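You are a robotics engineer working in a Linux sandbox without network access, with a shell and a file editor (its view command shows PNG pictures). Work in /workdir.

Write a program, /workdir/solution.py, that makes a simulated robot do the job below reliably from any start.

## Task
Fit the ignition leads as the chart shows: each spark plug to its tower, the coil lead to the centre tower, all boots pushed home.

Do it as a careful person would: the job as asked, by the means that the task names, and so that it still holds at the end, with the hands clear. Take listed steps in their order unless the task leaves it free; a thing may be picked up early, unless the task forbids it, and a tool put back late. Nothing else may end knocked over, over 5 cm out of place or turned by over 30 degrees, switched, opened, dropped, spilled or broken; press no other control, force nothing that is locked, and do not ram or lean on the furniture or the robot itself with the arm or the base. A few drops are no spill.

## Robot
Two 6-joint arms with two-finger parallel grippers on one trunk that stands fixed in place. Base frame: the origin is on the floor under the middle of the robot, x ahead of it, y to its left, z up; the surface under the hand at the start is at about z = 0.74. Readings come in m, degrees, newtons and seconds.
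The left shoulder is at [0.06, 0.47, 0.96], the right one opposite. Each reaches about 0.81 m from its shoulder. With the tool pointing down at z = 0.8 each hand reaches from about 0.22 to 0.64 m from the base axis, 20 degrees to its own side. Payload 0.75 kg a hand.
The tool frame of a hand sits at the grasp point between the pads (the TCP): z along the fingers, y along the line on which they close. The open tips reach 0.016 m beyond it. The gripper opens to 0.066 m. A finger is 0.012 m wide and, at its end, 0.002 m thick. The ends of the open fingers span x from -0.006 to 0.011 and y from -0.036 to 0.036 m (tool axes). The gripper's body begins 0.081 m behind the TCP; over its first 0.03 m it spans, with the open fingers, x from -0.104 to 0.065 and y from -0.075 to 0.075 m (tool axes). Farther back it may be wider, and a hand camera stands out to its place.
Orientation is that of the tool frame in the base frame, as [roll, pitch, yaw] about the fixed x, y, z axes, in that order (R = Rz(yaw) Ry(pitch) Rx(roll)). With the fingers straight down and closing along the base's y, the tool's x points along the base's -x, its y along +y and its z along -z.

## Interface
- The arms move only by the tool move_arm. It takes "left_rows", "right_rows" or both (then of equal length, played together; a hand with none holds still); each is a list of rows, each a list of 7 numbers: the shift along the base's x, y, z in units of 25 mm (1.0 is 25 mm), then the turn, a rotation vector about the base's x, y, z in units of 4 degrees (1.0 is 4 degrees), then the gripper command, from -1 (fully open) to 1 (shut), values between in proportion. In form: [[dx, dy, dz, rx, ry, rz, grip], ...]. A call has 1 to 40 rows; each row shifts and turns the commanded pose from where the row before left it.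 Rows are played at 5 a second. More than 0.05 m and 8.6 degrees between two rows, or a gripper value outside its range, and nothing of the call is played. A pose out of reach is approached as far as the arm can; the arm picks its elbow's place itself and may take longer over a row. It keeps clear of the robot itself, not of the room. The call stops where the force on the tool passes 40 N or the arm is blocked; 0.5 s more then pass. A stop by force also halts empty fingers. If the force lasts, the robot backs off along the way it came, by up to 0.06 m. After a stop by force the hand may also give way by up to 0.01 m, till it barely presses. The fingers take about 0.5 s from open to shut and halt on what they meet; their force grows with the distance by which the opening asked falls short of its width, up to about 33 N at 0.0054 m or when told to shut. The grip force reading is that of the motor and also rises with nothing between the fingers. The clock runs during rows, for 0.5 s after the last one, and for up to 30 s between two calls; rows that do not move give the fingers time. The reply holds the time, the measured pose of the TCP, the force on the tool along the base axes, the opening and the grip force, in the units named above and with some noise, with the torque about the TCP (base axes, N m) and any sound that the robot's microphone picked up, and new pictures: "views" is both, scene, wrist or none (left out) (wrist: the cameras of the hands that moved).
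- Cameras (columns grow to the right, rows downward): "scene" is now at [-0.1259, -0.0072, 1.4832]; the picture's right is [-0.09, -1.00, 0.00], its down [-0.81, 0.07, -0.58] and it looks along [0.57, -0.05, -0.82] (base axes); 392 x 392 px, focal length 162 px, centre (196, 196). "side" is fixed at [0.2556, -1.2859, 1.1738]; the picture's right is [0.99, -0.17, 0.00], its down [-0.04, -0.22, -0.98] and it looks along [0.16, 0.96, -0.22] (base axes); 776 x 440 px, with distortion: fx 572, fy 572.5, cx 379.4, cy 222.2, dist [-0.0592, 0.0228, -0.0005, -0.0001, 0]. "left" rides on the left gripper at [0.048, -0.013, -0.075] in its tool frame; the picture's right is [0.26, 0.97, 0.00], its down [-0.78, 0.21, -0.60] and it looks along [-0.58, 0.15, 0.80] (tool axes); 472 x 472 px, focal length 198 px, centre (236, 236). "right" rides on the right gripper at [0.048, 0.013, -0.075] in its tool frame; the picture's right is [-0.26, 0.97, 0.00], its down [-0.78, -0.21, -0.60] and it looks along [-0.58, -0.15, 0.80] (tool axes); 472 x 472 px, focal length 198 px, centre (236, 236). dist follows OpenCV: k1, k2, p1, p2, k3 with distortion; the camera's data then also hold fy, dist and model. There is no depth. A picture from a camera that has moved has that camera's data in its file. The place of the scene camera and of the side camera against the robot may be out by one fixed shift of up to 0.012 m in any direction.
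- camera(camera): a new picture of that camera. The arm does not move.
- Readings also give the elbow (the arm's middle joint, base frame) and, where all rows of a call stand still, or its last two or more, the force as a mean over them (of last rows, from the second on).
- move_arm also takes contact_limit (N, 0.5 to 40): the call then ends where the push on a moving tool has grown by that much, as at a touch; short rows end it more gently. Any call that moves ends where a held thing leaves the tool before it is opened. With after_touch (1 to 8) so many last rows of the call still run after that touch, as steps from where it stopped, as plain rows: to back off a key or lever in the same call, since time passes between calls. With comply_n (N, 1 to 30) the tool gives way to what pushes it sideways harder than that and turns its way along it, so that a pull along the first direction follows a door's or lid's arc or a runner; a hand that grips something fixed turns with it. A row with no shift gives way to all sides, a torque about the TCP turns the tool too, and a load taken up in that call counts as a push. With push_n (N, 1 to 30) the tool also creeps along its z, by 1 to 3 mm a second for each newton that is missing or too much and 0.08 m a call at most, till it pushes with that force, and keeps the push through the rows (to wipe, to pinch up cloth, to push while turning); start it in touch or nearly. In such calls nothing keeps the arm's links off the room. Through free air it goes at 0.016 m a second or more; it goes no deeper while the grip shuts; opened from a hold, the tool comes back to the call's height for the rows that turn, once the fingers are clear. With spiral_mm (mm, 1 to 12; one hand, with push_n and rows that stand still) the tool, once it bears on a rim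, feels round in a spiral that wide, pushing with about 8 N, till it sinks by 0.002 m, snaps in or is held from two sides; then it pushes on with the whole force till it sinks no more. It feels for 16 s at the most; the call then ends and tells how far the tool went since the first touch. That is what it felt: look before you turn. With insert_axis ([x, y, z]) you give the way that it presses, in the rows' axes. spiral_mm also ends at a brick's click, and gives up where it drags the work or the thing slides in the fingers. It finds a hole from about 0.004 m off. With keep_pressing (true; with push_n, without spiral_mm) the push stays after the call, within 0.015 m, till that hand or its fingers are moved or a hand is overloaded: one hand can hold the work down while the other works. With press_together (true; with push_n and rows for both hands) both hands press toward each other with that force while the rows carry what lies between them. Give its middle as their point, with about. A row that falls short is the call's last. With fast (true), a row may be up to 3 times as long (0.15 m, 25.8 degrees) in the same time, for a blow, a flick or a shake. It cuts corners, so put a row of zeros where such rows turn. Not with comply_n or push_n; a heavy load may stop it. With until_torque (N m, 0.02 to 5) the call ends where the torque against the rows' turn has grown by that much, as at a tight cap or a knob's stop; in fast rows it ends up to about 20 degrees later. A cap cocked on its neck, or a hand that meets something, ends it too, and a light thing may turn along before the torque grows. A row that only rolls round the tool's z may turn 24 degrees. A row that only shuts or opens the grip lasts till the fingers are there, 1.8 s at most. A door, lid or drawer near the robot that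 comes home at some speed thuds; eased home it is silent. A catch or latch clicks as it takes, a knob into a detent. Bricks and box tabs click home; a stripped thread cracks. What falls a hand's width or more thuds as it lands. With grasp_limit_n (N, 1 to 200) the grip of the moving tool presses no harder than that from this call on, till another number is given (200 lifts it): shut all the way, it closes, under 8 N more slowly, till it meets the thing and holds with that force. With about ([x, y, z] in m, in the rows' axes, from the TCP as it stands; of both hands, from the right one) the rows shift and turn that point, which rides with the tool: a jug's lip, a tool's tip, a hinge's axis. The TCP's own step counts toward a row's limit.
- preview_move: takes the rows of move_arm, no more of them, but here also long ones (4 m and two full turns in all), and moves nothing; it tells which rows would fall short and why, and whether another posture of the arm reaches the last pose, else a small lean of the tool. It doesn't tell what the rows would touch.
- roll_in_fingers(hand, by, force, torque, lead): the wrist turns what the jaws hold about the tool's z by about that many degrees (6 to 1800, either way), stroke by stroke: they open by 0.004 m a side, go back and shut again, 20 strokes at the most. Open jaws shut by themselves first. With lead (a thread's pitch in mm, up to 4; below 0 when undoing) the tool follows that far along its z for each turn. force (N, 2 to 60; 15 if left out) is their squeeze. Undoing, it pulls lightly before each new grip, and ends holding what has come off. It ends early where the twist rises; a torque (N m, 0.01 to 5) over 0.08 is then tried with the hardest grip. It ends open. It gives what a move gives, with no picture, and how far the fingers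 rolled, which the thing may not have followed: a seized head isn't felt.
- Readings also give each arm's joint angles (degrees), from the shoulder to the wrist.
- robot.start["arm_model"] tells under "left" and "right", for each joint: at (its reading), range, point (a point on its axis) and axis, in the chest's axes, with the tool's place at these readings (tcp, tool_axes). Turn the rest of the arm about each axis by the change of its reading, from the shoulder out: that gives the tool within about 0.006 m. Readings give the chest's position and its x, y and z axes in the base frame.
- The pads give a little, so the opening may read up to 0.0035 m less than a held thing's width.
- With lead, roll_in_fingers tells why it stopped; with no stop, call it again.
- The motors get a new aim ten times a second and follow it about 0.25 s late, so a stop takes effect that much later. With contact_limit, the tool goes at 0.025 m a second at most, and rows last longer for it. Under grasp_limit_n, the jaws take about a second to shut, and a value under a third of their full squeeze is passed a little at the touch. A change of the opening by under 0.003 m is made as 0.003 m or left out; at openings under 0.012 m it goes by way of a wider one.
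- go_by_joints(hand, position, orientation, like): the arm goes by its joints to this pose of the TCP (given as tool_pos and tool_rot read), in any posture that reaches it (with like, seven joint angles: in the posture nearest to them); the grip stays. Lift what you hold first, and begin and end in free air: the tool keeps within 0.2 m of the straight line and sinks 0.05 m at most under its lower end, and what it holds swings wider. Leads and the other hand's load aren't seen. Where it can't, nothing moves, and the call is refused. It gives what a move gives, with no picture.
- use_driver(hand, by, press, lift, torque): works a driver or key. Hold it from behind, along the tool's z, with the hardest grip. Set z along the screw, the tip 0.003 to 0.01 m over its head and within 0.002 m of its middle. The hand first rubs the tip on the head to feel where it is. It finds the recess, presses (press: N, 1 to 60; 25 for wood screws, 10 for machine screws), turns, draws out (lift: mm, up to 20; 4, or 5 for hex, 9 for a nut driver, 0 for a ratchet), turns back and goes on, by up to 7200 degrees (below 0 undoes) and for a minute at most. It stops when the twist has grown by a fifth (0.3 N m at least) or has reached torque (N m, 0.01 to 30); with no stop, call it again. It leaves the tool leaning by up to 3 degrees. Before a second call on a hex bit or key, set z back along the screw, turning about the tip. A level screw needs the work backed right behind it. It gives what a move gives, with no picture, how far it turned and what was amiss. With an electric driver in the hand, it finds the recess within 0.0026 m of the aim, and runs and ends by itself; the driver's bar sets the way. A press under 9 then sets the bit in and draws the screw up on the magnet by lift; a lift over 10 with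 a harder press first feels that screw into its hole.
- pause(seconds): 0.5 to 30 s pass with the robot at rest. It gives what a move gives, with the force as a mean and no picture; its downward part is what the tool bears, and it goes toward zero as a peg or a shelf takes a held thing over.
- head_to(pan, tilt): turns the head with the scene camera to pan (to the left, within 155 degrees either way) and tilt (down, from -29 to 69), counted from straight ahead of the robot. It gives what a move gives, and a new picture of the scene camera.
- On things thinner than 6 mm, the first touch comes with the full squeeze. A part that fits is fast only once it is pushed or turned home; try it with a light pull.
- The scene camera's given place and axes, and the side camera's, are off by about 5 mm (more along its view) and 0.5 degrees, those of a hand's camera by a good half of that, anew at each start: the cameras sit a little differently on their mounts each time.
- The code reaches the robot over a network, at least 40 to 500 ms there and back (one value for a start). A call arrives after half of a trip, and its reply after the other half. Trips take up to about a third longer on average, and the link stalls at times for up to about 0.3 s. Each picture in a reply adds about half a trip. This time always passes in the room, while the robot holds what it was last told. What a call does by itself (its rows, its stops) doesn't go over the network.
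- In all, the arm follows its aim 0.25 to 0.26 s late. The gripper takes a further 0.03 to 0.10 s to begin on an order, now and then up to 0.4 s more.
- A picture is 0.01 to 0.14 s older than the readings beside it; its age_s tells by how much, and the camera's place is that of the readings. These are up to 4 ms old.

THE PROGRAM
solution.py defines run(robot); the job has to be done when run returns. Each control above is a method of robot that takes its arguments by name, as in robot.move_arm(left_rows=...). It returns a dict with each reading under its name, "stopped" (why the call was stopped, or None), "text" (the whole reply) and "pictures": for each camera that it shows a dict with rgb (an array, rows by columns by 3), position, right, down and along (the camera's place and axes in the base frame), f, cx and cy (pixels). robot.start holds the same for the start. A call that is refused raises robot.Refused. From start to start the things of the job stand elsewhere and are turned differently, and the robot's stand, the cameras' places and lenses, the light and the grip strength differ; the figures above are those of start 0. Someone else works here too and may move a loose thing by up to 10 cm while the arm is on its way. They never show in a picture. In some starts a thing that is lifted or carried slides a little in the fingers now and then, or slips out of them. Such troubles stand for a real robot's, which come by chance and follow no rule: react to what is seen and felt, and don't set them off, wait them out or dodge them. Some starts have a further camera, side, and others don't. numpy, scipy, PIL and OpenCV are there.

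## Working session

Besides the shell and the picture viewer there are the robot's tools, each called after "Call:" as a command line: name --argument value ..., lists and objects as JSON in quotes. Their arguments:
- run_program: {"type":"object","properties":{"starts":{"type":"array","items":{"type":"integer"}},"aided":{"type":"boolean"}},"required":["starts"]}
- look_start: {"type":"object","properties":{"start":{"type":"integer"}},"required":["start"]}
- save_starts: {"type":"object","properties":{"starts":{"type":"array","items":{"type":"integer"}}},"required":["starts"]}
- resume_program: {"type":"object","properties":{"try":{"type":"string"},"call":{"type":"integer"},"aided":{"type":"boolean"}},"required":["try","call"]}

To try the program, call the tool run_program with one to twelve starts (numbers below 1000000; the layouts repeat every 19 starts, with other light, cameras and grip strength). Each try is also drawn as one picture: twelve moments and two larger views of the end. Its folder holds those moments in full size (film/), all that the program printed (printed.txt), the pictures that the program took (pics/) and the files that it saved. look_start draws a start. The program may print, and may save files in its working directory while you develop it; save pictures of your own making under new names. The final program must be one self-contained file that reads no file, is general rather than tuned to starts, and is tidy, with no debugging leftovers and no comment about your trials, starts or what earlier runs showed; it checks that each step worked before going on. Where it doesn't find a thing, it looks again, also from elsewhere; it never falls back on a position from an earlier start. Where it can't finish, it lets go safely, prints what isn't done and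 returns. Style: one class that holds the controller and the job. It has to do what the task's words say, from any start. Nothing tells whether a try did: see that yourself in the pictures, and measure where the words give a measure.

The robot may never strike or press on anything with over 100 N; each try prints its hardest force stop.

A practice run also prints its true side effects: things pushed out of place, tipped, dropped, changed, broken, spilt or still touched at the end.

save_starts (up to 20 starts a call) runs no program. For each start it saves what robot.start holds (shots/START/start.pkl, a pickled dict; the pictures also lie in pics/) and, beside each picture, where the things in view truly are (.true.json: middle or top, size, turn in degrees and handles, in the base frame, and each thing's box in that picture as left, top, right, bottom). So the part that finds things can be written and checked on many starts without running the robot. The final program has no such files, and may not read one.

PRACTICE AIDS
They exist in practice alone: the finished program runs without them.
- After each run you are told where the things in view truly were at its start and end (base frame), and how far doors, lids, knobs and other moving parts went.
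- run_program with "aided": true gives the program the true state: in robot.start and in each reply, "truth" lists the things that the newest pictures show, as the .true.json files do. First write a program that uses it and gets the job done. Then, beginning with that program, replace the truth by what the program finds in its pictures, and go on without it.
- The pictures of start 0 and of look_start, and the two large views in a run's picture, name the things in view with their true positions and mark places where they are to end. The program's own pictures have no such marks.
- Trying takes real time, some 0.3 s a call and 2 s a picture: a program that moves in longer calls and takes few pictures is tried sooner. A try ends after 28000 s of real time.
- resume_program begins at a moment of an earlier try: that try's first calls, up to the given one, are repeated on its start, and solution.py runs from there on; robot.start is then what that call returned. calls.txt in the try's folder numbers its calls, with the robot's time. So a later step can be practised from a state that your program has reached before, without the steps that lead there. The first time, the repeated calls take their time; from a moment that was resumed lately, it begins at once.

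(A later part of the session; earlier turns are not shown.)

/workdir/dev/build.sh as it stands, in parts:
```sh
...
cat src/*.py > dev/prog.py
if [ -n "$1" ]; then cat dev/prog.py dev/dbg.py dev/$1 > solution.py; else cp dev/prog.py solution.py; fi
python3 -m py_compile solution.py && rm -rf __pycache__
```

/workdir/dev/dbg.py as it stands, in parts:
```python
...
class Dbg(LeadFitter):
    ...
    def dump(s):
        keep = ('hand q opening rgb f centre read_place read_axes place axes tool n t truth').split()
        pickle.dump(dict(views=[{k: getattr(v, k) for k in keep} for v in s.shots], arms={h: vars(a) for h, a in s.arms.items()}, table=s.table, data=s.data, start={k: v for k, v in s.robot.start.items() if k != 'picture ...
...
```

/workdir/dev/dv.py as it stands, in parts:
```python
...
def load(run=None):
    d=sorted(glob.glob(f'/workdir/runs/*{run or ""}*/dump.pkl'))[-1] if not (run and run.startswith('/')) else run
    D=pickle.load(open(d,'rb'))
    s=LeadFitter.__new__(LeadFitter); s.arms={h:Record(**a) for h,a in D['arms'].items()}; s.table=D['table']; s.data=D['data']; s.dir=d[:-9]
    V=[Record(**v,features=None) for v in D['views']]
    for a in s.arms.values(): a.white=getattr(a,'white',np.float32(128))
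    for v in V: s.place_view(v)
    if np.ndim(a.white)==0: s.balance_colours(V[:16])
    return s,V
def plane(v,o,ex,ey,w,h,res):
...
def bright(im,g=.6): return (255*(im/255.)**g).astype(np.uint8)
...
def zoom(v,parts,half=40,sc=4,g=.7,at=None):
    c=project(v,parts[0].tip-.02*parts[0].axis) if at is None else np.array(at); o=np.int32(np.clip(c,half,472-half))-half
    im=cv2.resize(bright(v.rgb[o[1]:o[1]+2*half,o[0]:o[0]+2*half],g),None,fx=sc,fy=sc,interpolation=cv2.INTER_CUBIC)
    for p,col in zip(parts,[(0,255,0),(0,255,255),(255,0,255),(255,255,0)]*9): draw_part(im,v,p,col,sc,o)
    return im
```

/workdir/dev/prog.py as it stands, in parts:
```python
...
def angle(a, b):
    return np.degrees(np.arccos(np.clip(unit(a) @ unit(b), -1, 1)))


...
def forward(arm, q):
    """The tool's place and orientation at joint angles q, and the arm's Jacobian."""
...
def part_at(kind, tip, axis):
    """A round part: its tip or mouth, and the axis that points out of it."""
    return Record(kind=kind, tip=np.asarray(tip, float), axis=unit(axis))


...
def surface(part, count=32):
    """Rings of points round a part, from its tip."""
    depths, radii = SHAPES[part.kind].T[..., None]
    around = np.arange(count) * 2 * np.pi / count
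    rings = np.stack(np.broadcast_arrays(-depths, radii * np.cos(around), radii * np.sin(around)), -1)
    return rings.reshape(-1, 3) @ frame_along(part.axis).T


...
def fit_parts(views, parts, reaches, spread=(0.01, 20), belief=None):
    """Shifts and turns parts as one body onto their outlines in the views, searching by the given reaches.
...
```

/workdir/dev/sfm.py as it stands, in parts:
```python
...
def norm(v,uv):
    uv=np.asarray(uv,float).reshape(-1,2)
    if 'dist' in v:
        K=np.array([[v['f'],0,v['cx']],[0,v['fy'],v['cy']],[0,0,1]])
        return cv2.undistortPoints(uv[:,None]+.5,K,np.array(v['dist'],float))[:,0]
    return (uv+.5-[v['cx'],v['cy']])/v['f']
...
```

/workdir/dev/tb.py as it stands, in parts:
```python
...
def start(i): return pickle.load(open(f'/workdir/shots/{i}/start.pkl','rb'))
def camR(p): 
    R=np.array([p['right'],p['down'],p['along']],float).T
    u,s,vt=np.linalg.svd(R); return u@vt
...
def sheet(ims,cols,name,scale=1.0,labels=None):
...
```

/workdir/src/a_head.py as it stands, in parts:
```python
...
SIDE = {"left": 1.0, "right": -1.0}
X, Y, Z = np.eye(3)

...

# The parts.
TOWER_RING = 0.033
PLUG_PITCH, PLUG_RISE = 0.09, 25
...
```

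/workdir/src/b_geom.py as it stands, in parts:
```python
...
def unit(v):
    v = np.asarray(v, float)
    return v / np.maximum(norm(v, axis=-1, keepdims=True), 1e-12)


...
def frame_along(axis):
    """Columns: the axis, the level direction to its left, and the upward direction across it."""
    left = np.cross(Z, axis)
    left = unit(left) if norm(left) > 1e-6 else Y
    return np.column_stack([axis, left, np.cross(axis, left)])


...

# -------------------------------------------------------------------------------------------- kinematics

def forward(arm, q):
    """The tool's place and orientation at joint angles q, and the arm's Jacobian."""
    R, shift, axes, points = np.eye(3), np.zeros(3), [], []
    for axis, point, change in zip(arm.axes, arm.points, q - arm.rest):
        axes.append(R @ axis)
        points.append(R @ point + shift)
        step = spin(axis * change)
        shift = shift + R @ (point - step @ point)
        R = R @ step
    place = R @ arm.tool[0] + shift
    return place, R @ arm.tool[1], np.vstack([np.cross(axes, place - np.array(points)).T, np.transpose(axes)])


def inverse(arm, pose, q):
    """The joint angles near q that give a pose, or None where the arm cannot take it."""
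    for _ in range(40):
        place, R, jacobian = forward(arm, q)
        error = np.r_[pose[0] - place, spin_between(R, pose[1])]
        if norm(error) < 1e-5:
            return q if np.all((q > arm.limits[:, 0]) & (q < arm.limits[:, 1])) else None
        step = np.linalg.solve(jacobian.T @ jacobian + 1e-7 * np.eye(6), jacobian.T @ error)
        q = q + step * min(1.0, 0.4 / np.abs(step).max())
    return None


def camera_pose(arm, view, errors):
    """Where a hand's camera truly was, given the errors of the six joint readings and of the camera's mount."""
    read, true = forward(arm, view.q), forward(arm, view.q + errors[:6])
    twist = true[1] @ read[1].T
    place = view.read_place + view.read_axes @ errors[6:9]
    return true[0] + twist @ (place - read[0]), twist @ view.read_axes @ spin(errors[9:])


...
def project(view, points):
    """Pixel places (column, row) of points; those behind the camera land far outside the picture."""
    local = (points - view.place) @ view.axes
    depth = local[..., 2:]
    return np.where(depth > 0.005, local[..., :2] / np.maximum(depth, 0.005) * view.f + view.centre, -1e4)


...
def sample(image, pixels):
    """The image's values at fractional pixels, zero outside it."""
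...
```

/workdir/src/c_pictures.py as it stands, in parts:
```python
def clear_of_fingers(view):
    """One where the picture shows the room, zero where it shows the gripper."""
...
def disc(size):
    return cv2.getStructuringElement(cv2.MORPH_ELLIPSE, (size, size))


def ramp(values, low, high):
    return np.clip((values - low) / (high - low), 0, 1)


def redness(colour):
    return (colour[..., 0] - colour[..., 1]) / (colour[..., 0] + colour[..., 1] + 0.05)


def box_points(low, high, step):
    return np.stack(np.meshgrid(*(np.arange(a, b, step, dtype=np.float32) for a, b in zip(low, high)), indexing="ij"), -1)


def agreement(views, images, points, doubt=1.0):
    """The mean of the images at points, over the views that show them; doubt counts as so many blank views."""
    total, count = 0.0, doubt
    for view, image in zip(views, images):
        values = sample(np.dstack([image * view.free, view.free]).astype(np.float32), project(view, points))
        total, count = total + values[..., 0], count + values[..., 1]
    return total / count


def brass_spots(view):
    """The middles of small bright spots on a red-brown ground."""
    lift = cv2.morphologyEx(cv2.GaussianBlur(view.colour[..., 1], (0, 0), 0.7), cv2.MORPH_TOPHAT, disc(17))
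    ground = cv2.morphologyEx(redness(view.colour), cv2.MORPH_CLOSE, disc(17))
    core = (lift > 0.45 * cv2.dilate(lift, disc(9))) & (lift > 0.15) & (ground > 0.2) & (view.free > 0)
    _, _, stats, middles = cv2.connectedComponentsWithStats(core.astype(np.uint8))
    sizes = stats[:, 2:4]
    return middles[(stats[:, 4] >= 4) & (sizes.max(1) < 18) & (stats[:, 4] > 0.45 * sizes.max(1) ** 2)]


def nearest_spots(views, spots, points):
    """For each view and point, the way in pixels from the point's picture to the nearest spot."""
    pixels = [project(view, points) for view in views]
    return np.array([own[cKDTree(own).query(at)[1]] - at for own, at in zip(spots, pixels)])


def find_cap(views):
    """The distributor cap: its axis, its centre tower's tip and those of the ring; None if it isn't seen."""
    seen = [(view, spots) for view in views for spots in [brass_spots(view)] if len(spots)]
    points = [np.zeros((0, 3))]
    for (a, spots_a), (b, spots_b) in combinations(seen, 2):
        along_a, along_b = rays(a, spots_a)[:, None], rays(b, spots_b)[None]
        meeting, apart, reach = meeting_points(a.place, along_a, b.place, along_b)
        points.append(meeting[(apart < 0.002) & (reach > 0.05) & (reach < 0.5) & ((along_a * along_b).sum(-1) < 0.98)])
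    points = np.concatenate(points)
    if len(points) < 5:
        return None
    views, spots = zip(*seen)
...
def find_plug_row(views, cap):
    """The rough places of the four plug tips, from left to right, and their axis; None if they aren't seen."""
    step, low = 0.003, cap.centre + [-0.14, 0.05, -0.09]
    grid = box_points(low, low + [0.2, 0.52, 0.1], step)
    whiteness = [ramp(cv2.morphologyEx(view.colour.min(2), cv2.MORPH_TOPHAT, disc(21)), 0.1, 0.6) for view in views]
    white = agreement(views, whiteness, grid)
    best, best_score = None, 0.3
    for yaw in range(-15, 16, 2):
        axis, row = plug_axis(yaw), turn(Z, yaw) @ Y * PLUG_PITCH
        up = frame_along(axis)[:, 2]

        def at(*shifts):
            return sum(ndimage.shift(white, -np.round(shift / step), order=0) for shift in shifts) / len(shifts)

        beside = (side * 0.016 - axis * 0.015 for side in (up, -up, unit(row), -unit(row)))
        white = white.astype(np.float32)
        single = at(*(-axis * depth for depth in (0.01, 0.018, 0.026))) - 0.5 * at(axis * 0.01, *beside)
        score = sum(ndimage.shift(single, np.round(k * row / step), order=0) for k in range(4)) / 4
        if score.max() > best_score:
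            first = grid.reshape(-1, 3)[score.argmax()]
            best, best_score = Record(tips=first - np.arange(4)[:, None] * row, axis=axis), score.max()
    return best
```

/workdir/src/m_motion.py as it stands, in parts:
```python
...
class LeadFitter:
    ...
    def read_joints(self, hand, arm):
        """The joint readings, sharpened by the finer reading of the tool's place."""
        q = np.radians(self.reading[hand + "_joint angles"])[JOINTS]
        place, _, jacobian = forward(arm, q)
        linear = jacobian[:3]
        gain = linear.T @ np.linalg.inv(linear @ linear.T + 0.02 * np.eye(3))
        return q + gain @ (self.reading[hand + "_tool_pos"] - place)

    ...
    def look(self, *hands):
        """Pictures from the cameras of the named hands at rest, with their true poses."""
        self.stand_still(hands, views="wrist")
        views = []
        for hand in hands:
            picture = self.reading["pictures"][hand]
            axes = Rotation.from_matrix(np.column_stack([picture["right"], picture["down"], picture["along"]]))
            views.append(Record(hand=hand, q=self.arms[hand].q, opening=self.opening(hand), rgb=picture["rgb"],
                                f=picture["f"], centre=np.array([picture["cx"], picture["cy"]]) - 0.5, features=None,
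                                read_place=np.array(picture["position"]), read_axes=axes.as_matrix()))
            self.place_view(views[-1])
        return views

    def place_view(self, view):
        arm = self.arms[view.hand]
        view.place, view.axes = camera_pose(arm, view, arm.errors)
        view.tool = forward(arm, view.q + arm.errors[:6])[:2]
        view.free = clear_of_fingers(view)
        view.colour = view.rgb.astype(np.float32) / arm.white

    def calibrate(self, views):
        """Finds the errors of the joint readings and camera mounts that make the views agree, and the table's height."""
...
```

View /workdir/v/a.png

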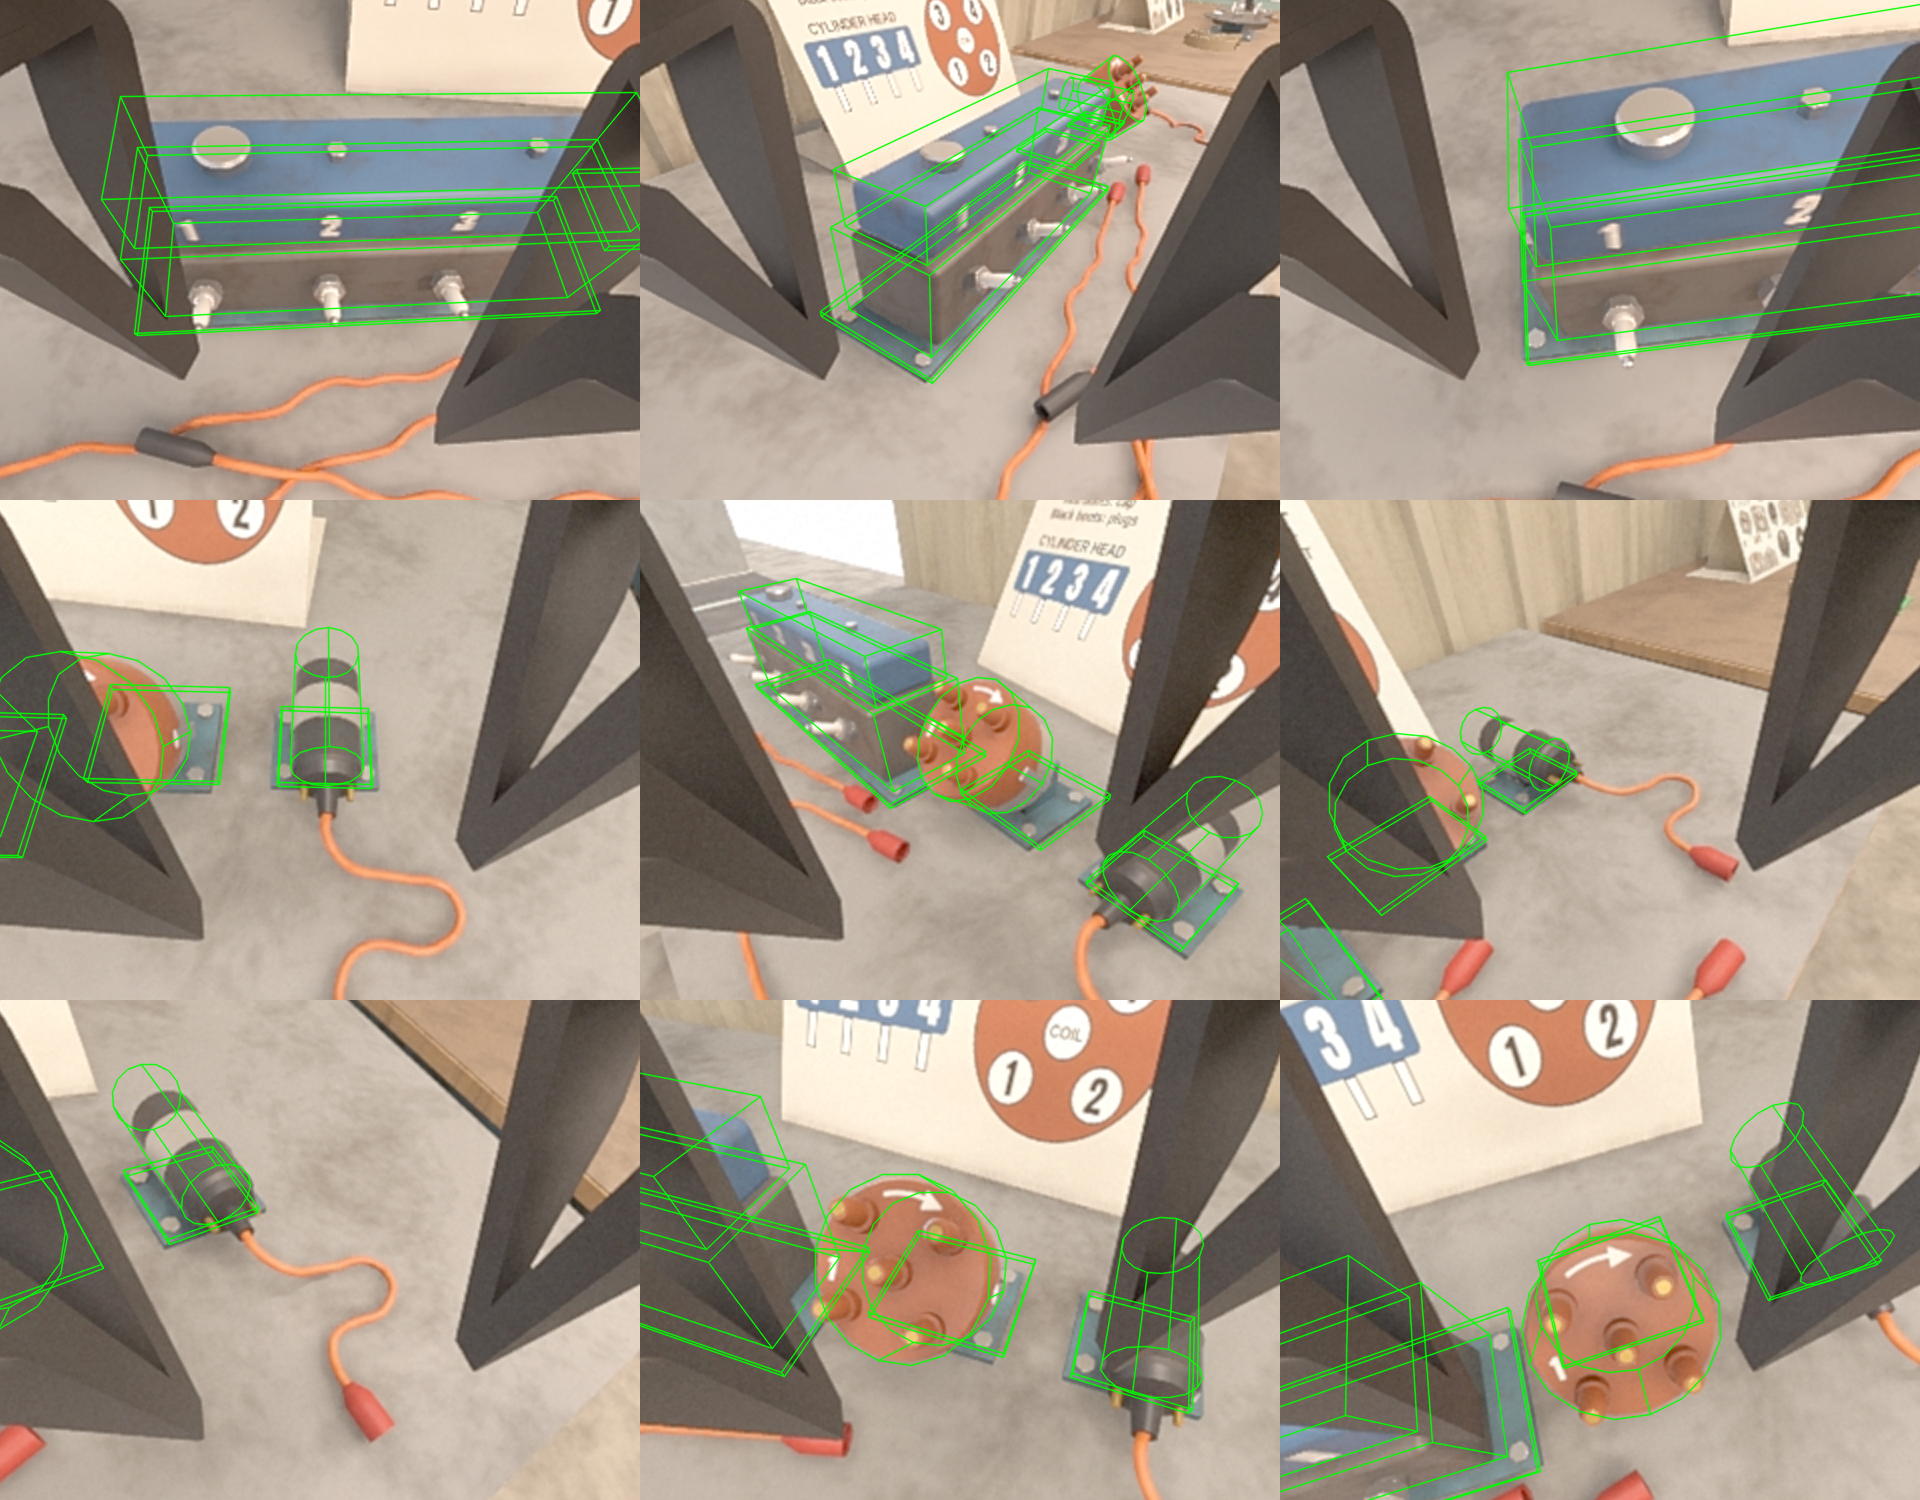

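```bash
cd /workdir
cat > dev/t.py <<'E'
from dv import *
s,V=load('008_start3')
def hold(kind, alpha, depth, z0):
    al = np.radians(alpha); a = np.array([-np.sin(al), 0, np.cos(al)])
    return part_at(kind, np.array([.003, 0, z0]) + a * depth, a)
H = dict(left=hold('black', 55, .030, .0115), right=hold('red', 55, .020, .010))
ims=[];lab=[]
for n in (26,28,30,32,34,41,27,29,31,33,45,50):
    v=V[n]; h=H[v.hand]; p=part_at(h.kind,v.tool[0]+v.tool[1]@h.tip,v.tool[1]@h.axis)
    q=fit_parts([v],[p],(.004,.003,.002,.001))[0]
    print(n,v.opening,((q.tip-p.tip)@v.tool[1]*1000).round(1),((q.tip-.03*q.axis-p.tip+.03*p.axis)@v.tool[1]*1000).round(1),round(angle(q.axis,v.tool[1][:,2]),1),q.seen,round(float(q.found),2))
    im=zoom(v,[p,q],52,3,.5); ims.append(im); lab.append(n)
sheet(ims,6,'a',1,lab)
E
cd dev; python3 t.py
```

```text
26 0.036 [ 0.8  0.8 -2.2] [ 0.7  0.9 -2.5] 54.4 97 0.34
28 0.017 [-4.1  0.1  3.4] [-2.6  0.9  5.9] 60.5 54 0.28
30 0.017 [ 1.3 -0.3 -2.2] [ 1.4 -0.1 -2.1] 55.1 53 0.68
32 0.017 [-1.2 -1.9 -3.9] [ 0.3 -0.5 -1.5] 60.5 54 0.46
34 0.017 [ 1.6  0.8 -2.7] [ 1.4  0.3 -2.9] 54.4 50 0.59
41 0.017 [-0.5 -0.3 -2.4] [ 0.7  0.1 -0.6] 59.2 53 0.7
27 0.0375 [1.1 0.  2.5] [ 1.5 -0.1  3.1] 56.4 95 0.86
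29 0.013 [-6.3  0.3 -0.4] [-3.   0.4  5.6] 68.1 22 0.46
31 0.013 [-6.  -0.3 -1.1] [-3.2  0.8  3.7] 65.7 20 0.5
33 0.013 [-5.8  0.1 -3.2] [-2.6 -0.1  2.7] 67.9 24 0.46
45 0.0192 [-0.7 -0.3  2.4] [ 0.3 -0.6  4. ] 58.6 44 0.69
50 0.0192 [-1.3  0.3  1.6] [ 0.1 -0.8  3.8] 59.9 43 0.62
```

View /workdir/v/a.png

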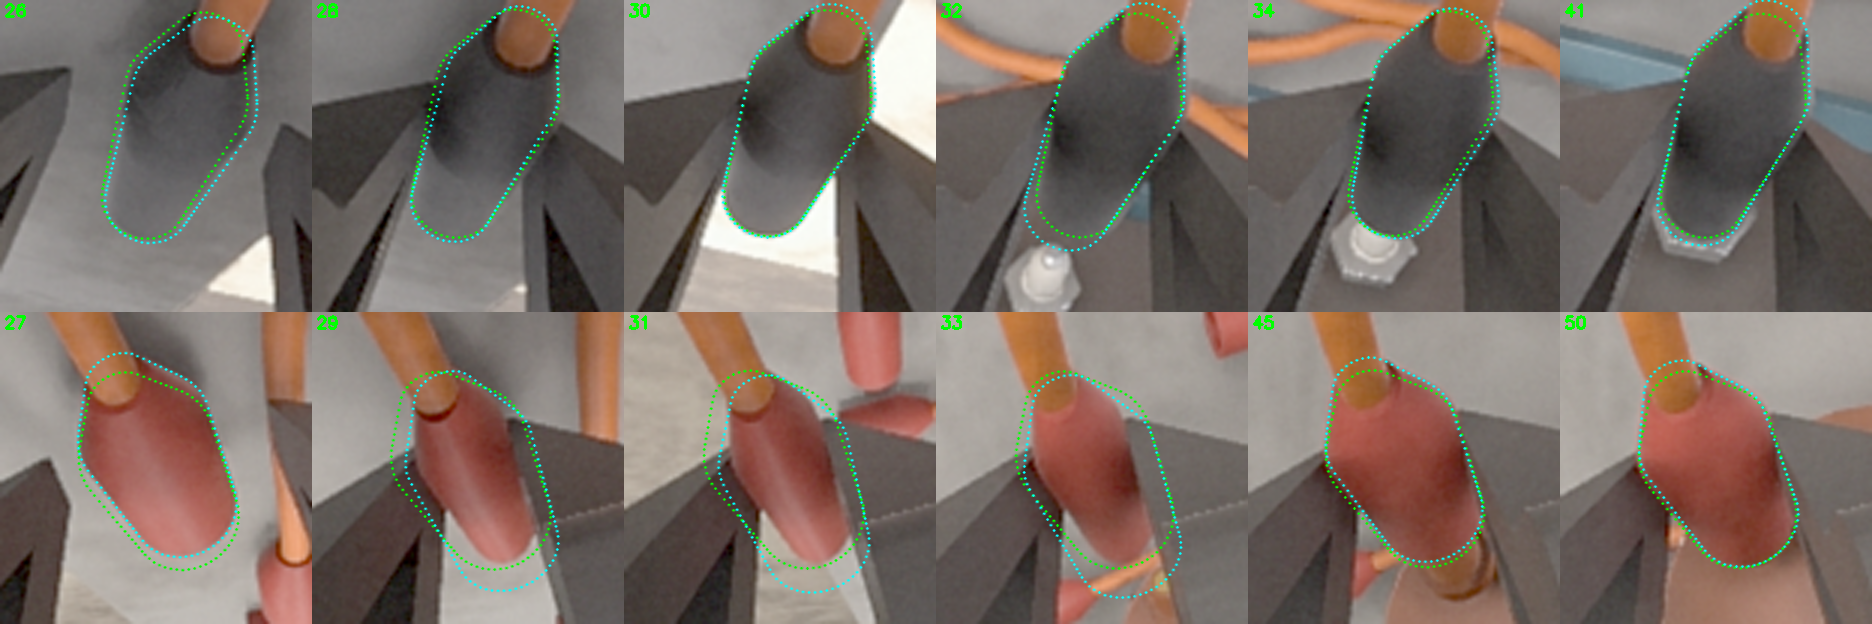

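```bash
cd /workdir && python3 - <<'E'
p='src/b_geom.py'; t=open(p).read()
t=t.replace('''    """The tool's place and orientation at joint angles q, and the arm's Jacobian."""''','''    """The tool's place and orientation at joint angles q, the arm's Jacobian, and the places of its joints."""''')
t=t.replace('''    return place, R @ arm.tool[1], np.vstack([np.cross(axes, place - np.array(points)).T, np.transpose(axes)])''','''    jacobian = np.vstack([np.cross(axes, place - np.array(points)).T, np.transpose(axes)])
    return place, R @ arm.tool[1], jacobian, points''')
t=t.replace("        place, R, jacobian = forward(arm, q)\n","        place, R, jacobian, _ = forward(arm, q)\n")
t=t.replace('''# -------------------------------------------------------------------------------------------- kinematics
''','''def box_points(low, high, step):
    spans = (np.arange(a, b, step, dtype=np.float32) for a, b in zip(low, high))
    return np.stack(np.meshgrid(*spans, indexing="ij"), -1)


def ramp(values, low, high):
    return np.clip((values - low) / (high - low), 0, 1)


# ------------------------------------------------------------------------------------------------ solids

def box(limits, place=np.zeros(3), frame=np.eye(3)):
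    """A box from its least and greatest x, y and z, in millimetres, in a frame."""
    low, high = np.reshape(limits, (3, 2)).T / 1000
    return Record(centre=place + frame @ (low + high) / 2, frame=frame, half=(high - low) / 2, round=False)


def rod(start, end, radius):
    half = np.array([norm(end - start) / 2, radius, radius])
    return Record(centre=(start + end) / 2, frame=frame_along(unit(end - start)), half=half, round=True)


def clearance(solids, points):
    """How far each point is from the nearest solid; below zero inside one."""
    least = np.ones(np.shape(points)[:-1])
    for solid in solids:
        local = np.abs((points - solid.centre) @ solid.frame)
        if solid.round:
            local = np.stack([local[..., 0], norm(local[..., 1:], axis=-1)], -1)
        beyond = local - solid.half[:local.shape[-1]]
        least = np.minimum(least, norm(np.maximum(beyond, 0), axis=-1) + np.minimum(beyond.max(-1), 0))
    return least


def skin(solid, step):
    """Points on a solid's surface."""
    counts = np.ceil(2 * solid.half / step).astype(int) + 1
    cube = np.stack(np.meshgrid(*(np.linspace(-1, 1, count) for count in counts)), -1).reshape(-1, 3)
    cube = cube[np.abs(cube).max(1) == 1]
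    if solid.round:
        cube[:, 1:] = unit(cube[:, 1:]) * np.abs(cube[:, 1:]).max(1, keepdims=True)
    return solid.centre + cube * solid.half @ solid.frame.T


# -------------------------------------------------------------------------------------------- kinematics
''')
t=t.replace('''def camera_pose(arm''','''def arm_solids(arm, q):
    """The upper arm, the forearm and the parts of the gripper at true joint angles q."""
    place, R, _, joints = forward(arm, q)
    links = [rod(joints[1], joints[2], 0.06), rod(joints[2], joints[4], 0.045)]
    return links + [box(limits, place, R) for limits in GRIPPER + [(-30, 25, -60, 60, -75, 17)]]


def camera_pose(arm''')
open(p,'w').write(t)
p='src/a_head.py'; t=open(p).read()
t=t.replace('''
# The parts.''','''# Boxes, as least and greatest x, y and z in millimetres: the gripper's rail, two cameras and wrist, and the stand.
GRIPPER = [(-28, 18, -75, 75, -102, -75), (15, 65, -26, 26, -97, -72), (-112, -25, -23, 23, -142, -93),
           (-32, 32, -32, 32, -215, -100)]
STAND = (-500, 195, -700, 700, 0, 832)

# The parts.''')
t+='''# The head's plate, block and cover, from the bench under the middle of the plug tips.
HEAD = [(33, 160, -207, 207, 0, 7), (49, 141, -181, 181, 0, 86), (56, 134, -173, 173, 86, 132)]
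# The plates of distributor and coil and the distributor's bracket, from the bench under the centre tower's tip.
PLATES = [(42, 137, -51, 51, 0, 7), (48, 130, -190, -100, 0, 7), (55, 120, -25, 25, 0, 60)]
LEAD_LENGTH, CABLE_RADIUS = 0.49, 0.0035
'''
open(p,'w').write(t)
p='src/c_pictures.py'; t=open(p).read()
a=t.index('def ramp('); b=t.index('def redness'); t=t[:a]+t[b:]
a=t.index('def box_points('); b=t.index('def brass_spots')
t=t[:a]+'''def clear_of(view, solids):
    """One where the picture shows none of the solids."""
    free = np.ones(view.rgb.shape[:2], np.float32)
    for solid in solids:
        pixels = project(view, skin(solid, max(0.02, solid.half.max() / 15)))
        pixels = np.int32(pixels[np.abs(pixels).max(1) < 5000])
        if len(pixels):
            cv2.fillConvexPoly(free, cv2.convexHull(pixels), 0)
    return cv2.erode(free, np.ones((5, 5)))


def weighed(image, weight):
    return np.dstack([image * weight, weight]).astype(np.float32)


def agreement(views, images, points, doubt=1.0, guess=0.0):
    """The mean of weighed images at points; doubt counts as so many more views that show the guess."""
    total = np.array([guess * doubt, doubt], np.float32)
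    for view, image in zip(views, images):
        total = total + sample(image, project(view, points))
    return total[..., 0] / total[..., 1]


'''+t[b:]
t=t.replace('''    whiteness = [ramp(cv2.morphologyEx(view.colour.min(2), cv2.MORPH_TOPHAT, disc(21)), 0.1, 0.6) for view in views]
    white = agreement(views, whiteness, grid)
''','''    lifts = [cv2.morphologyEx(view.colour.min(2), cv2.MORPH_TOPHAT, disc(21)) for view in views]
    white = agreement(views, [weighed(ramp(lift, 0.1, 0.6), view.free) for view, lift in zip(views, lifts)], grid)
''').replace("        white = white.astype(np.float32)\n","")
t+='''

def model_rig(plugs, cap, table, bench_points):
    """The solids of the bench and of what is bolted to it, and the place where the lead leaves the coil."""
    left = unit((plugs[0].tip - plugs[-1].tip) * [1, 1, 0])
    frame = np.column_stack([np.cross(left, Z), left, Z])
    head, post = (np.r_[point[:2], table] for point in (np.mean([plug.tip for plug in plugs], 0), cap.centre))
    on_top = bench_points[np.abs(bench_points[:, 2] - table) < 0.003]
    edge = np.quantile((on_top - head) @ frame[:, 0], 0.002)
    coil = [post + frame @ [x, -0.145, 0.04] for x in (0.008, 0.038, 0.137)]
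    return Record(
        frame=frame, head=head, edge=edge, outlet=coil[0], stand=box(STAND),
        bench=box((1000 * edge, 700, -700, 600, -40, 0), head, frame),
        dark=[box(limits, head, frame) for limits in HEAD] + [box(limits, post, frame) for limits in PLATES]
        + [rod(*coil[:2], 0.014), rod(*coil[1:], 0.029)],
        cap=[rod(cap.centre - 0.023 * cap.axis, cap.centre - 0.085 * cap.axis, 0.049)]
        + [rod(tip + 0.004 * cap.axis, tip - 0.023 * cap.axis, 0.008) for tip in (cap.centre, *cap.ring)],
        plugs=[rod(plug.tip - near * plug.axis, plug.tip - far * plug.axis, radius)
               for plug in plugs for near, far, radius in ((0, 0.034, 0.006), (0.034, 0.056, 0.012))])
'''
open(p,'w').write(t)
p='src/m_motion.py'; t=open(p).read()
t=t.replace("place, _, jacobian = forward(arm, q)","place, _, jacobian, _ = forward(arm, q)")
t=t.replace("features=None,\n","features=None,\n                                postures={name: arm.q for name, arm in self.arms.items()},\n")
t=t.replace('''        view.free = clear_of_fingers(view)
''','''        solids = {hand: arm_solids(own, view.postures[hand] + own.errors[:6]) for hand, own in self.arms.items()}
        view.free = clear_of_fingers(view) * clear_of(view, solids[OTHER[view.hand]] + solids[view.hand][:1])
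        view.evidence = {}
''')
open(p,'w').write(t)
p='src/a_head.py'; t=open(p).read()
t=t.replace('X, Y, Z =','OTHER = {"left": "right", "right": "left"}\nX, Y, Z =')
open(p,'w').write(t)
p='dev/dv.py'; t=open(p).read()
t=t.replace("    for a in s.arms.values(): a.white","""    for v in V:
        if not hasattr(v,'postures'): v.postures={w.hand:w.q for w in V if w.t==v.t}; v.postures.setdefault(OTHER[v.hand],s.arms[OTHER[v.hand]].q)
    for a in s.arms.values(): a.white""")
t+='''
def rigged(run):
    s,V=load(run); f=f'{s.dir}/rig.pkl'
    import os
    if not os.path.exists(f):
        pts=s.calibrate(V[:24]); c=find_cap(V[:24]); r=find_plug_row(V[:24],c)
        P=fit_parts(V[:24],[part_at('plug',p,r.axis) for p in r.tips],(.004,.003,.002,.001))
        pickle.dump((pts,c,P,s.table,{h:a.errors for h,a in s.arms.items()}),open(f,'wb'))
    s.pts,s.cap,s.plugs,s.table,E=pickle.load(open(f,'rb'))
    for h in E: s.arms[h].errors=E[h]
    for v in V: s.place_view(v)
    s.rig=model_rig(s.plugs,s.cap,s.table,s.pts)
    return s,V
'''
open(p,'w').write(t)
p='dev/dbg.py'; t=open(p).read()
t=t.replace("'hand q opening","'hand postures q opening")
open(p,'w').write(t)
E
dev/build.sh x3.py; cat > dev/t.py <<'E'
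from dv import *
ims=[]
for st in (2,3,5,7,11,13,14,16):
    s,V=rigged(f'007_start{st}'); R=s.rig
    print(st,round(s.table,4),round(R.edge,4),R.head,(s.cap.centre-R.head)@R.frame)
    if st in(2,):
        for n in (0,1,6,7,12,13,14,15):
            v=V[n]; im=bright(v.rgb)
            for m,c in ((v.free,1),(clear_of(v,[R.stand]),2),(clear_of(v,R.dark+R.cap),0),(clear_of(v,[R.bench]),1)):
                im[(m-cv2.erode(m,np.ones((3,3))))>0]=np.eye(3)[c]*255
            ims.append(im[::-1,::-1])
sheet(ims,4,'a')
E
cd dev; time python3 t.py
```

```text
2 0.7394 -0.1787 [0.4521 0.0747 0.7394] [ 0.05   -0.296   0.1225]
3 0.7382 -0.178 [0.4525 0.0718 0.7382] [ 0.0506 -0.296   0.1233]
5 0.7416 -0.1776 [0.455  0.075  0.7416] [ 0.0508 -0.2938  0.1234]
7 0.7373 -0.1775 [0.4607 0.0721 0.7373] [ 0.0515 -0.2943  0.1217]
11 0.738 -0.1742 [0.4512 0.0777 0.738 ] [ 0.0503 -0.2956  0.1233]
13 0.7412 -0.1767 [0.4507 0.0804 0.7412] [ 0.0506 -0.2949  0.1233]
14 0.7393 -0.1777 [0.4546 0.0821 0.7393] [ 0.0508 -0.2947  0.1223]
16 0.7388 -0.1791 [0.4497 0.0747 0.7388] [ 0.0509 -0.2945  0.1221]
real	0m39.496s
user	0m51.255s
sys	0m2.920s
```

View /workdir/v/a.png

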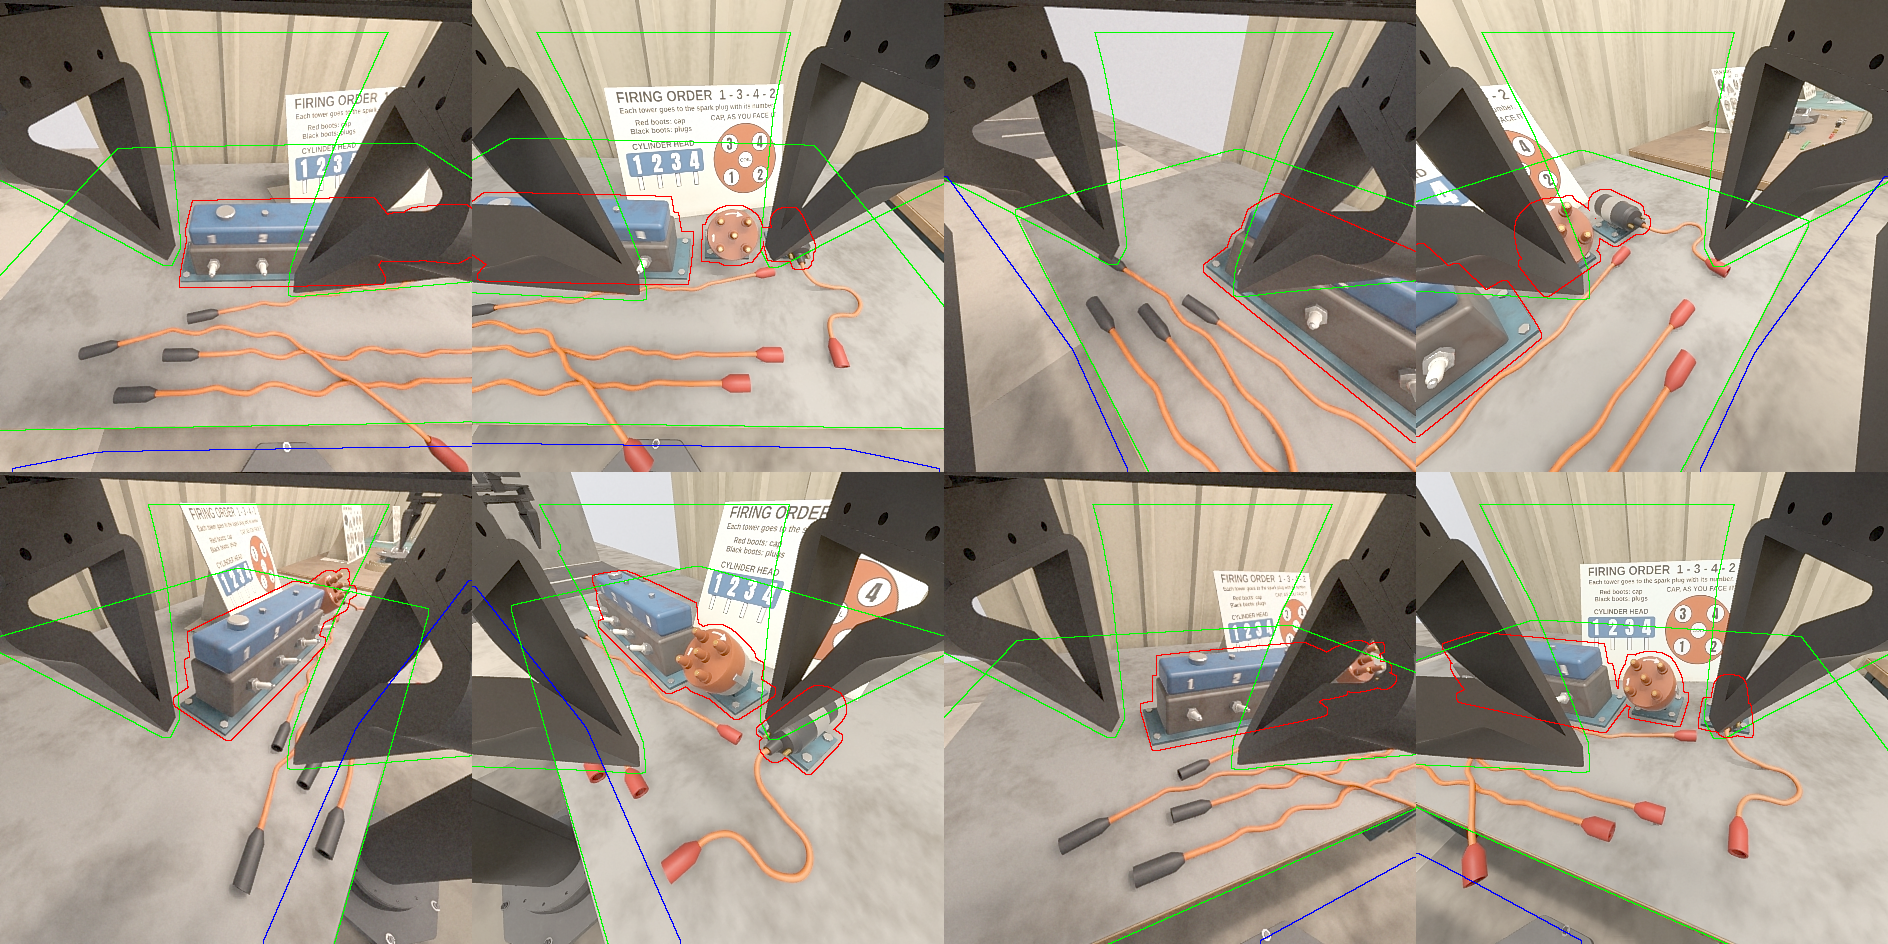

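```bash
cd /workdir && cat > dev/t.py <<'E'
from dv import *
from tb import start,camR
S=start(0); P=S['pictures']
def pj(p,X_):
    l=(X_-np.array(p['position']))@camR(p)
    if 'dist' in p: return cv2.projectPoints(l,np.zeros(3),np.zeros(3),np.array([[p['f'],0,p['cx']],[0,p['fy'],p['cy']],[0,0,1]]),np.array(p['dist'],float))[0][:,0]
    return l[:,:2]/l[:,2:]*p['f']+[p['cx'],p['cy']]
ims=[]
for k,sc in (('scene',2),('side',1.5)):
    p=P[k]; im=cv2.resize(bright(p['rgb']),None,fx=sc,fy=sc)
    for x,c in ((.08,(255,0,0)),(.13,(0,255,0)),(.19,(0,0,255))):
        for u in pj(p,np.array([[x,y,.83] for y in np.arange(-.6,.61,.05)]))*sc: cv2.circle(im,tuple(np.int32(u)),2,c,-1)
    ims.append(im)
sheet(ims,2,'a',.8)
E
cd dev; python3 t.py
```

```text
(no output)
```

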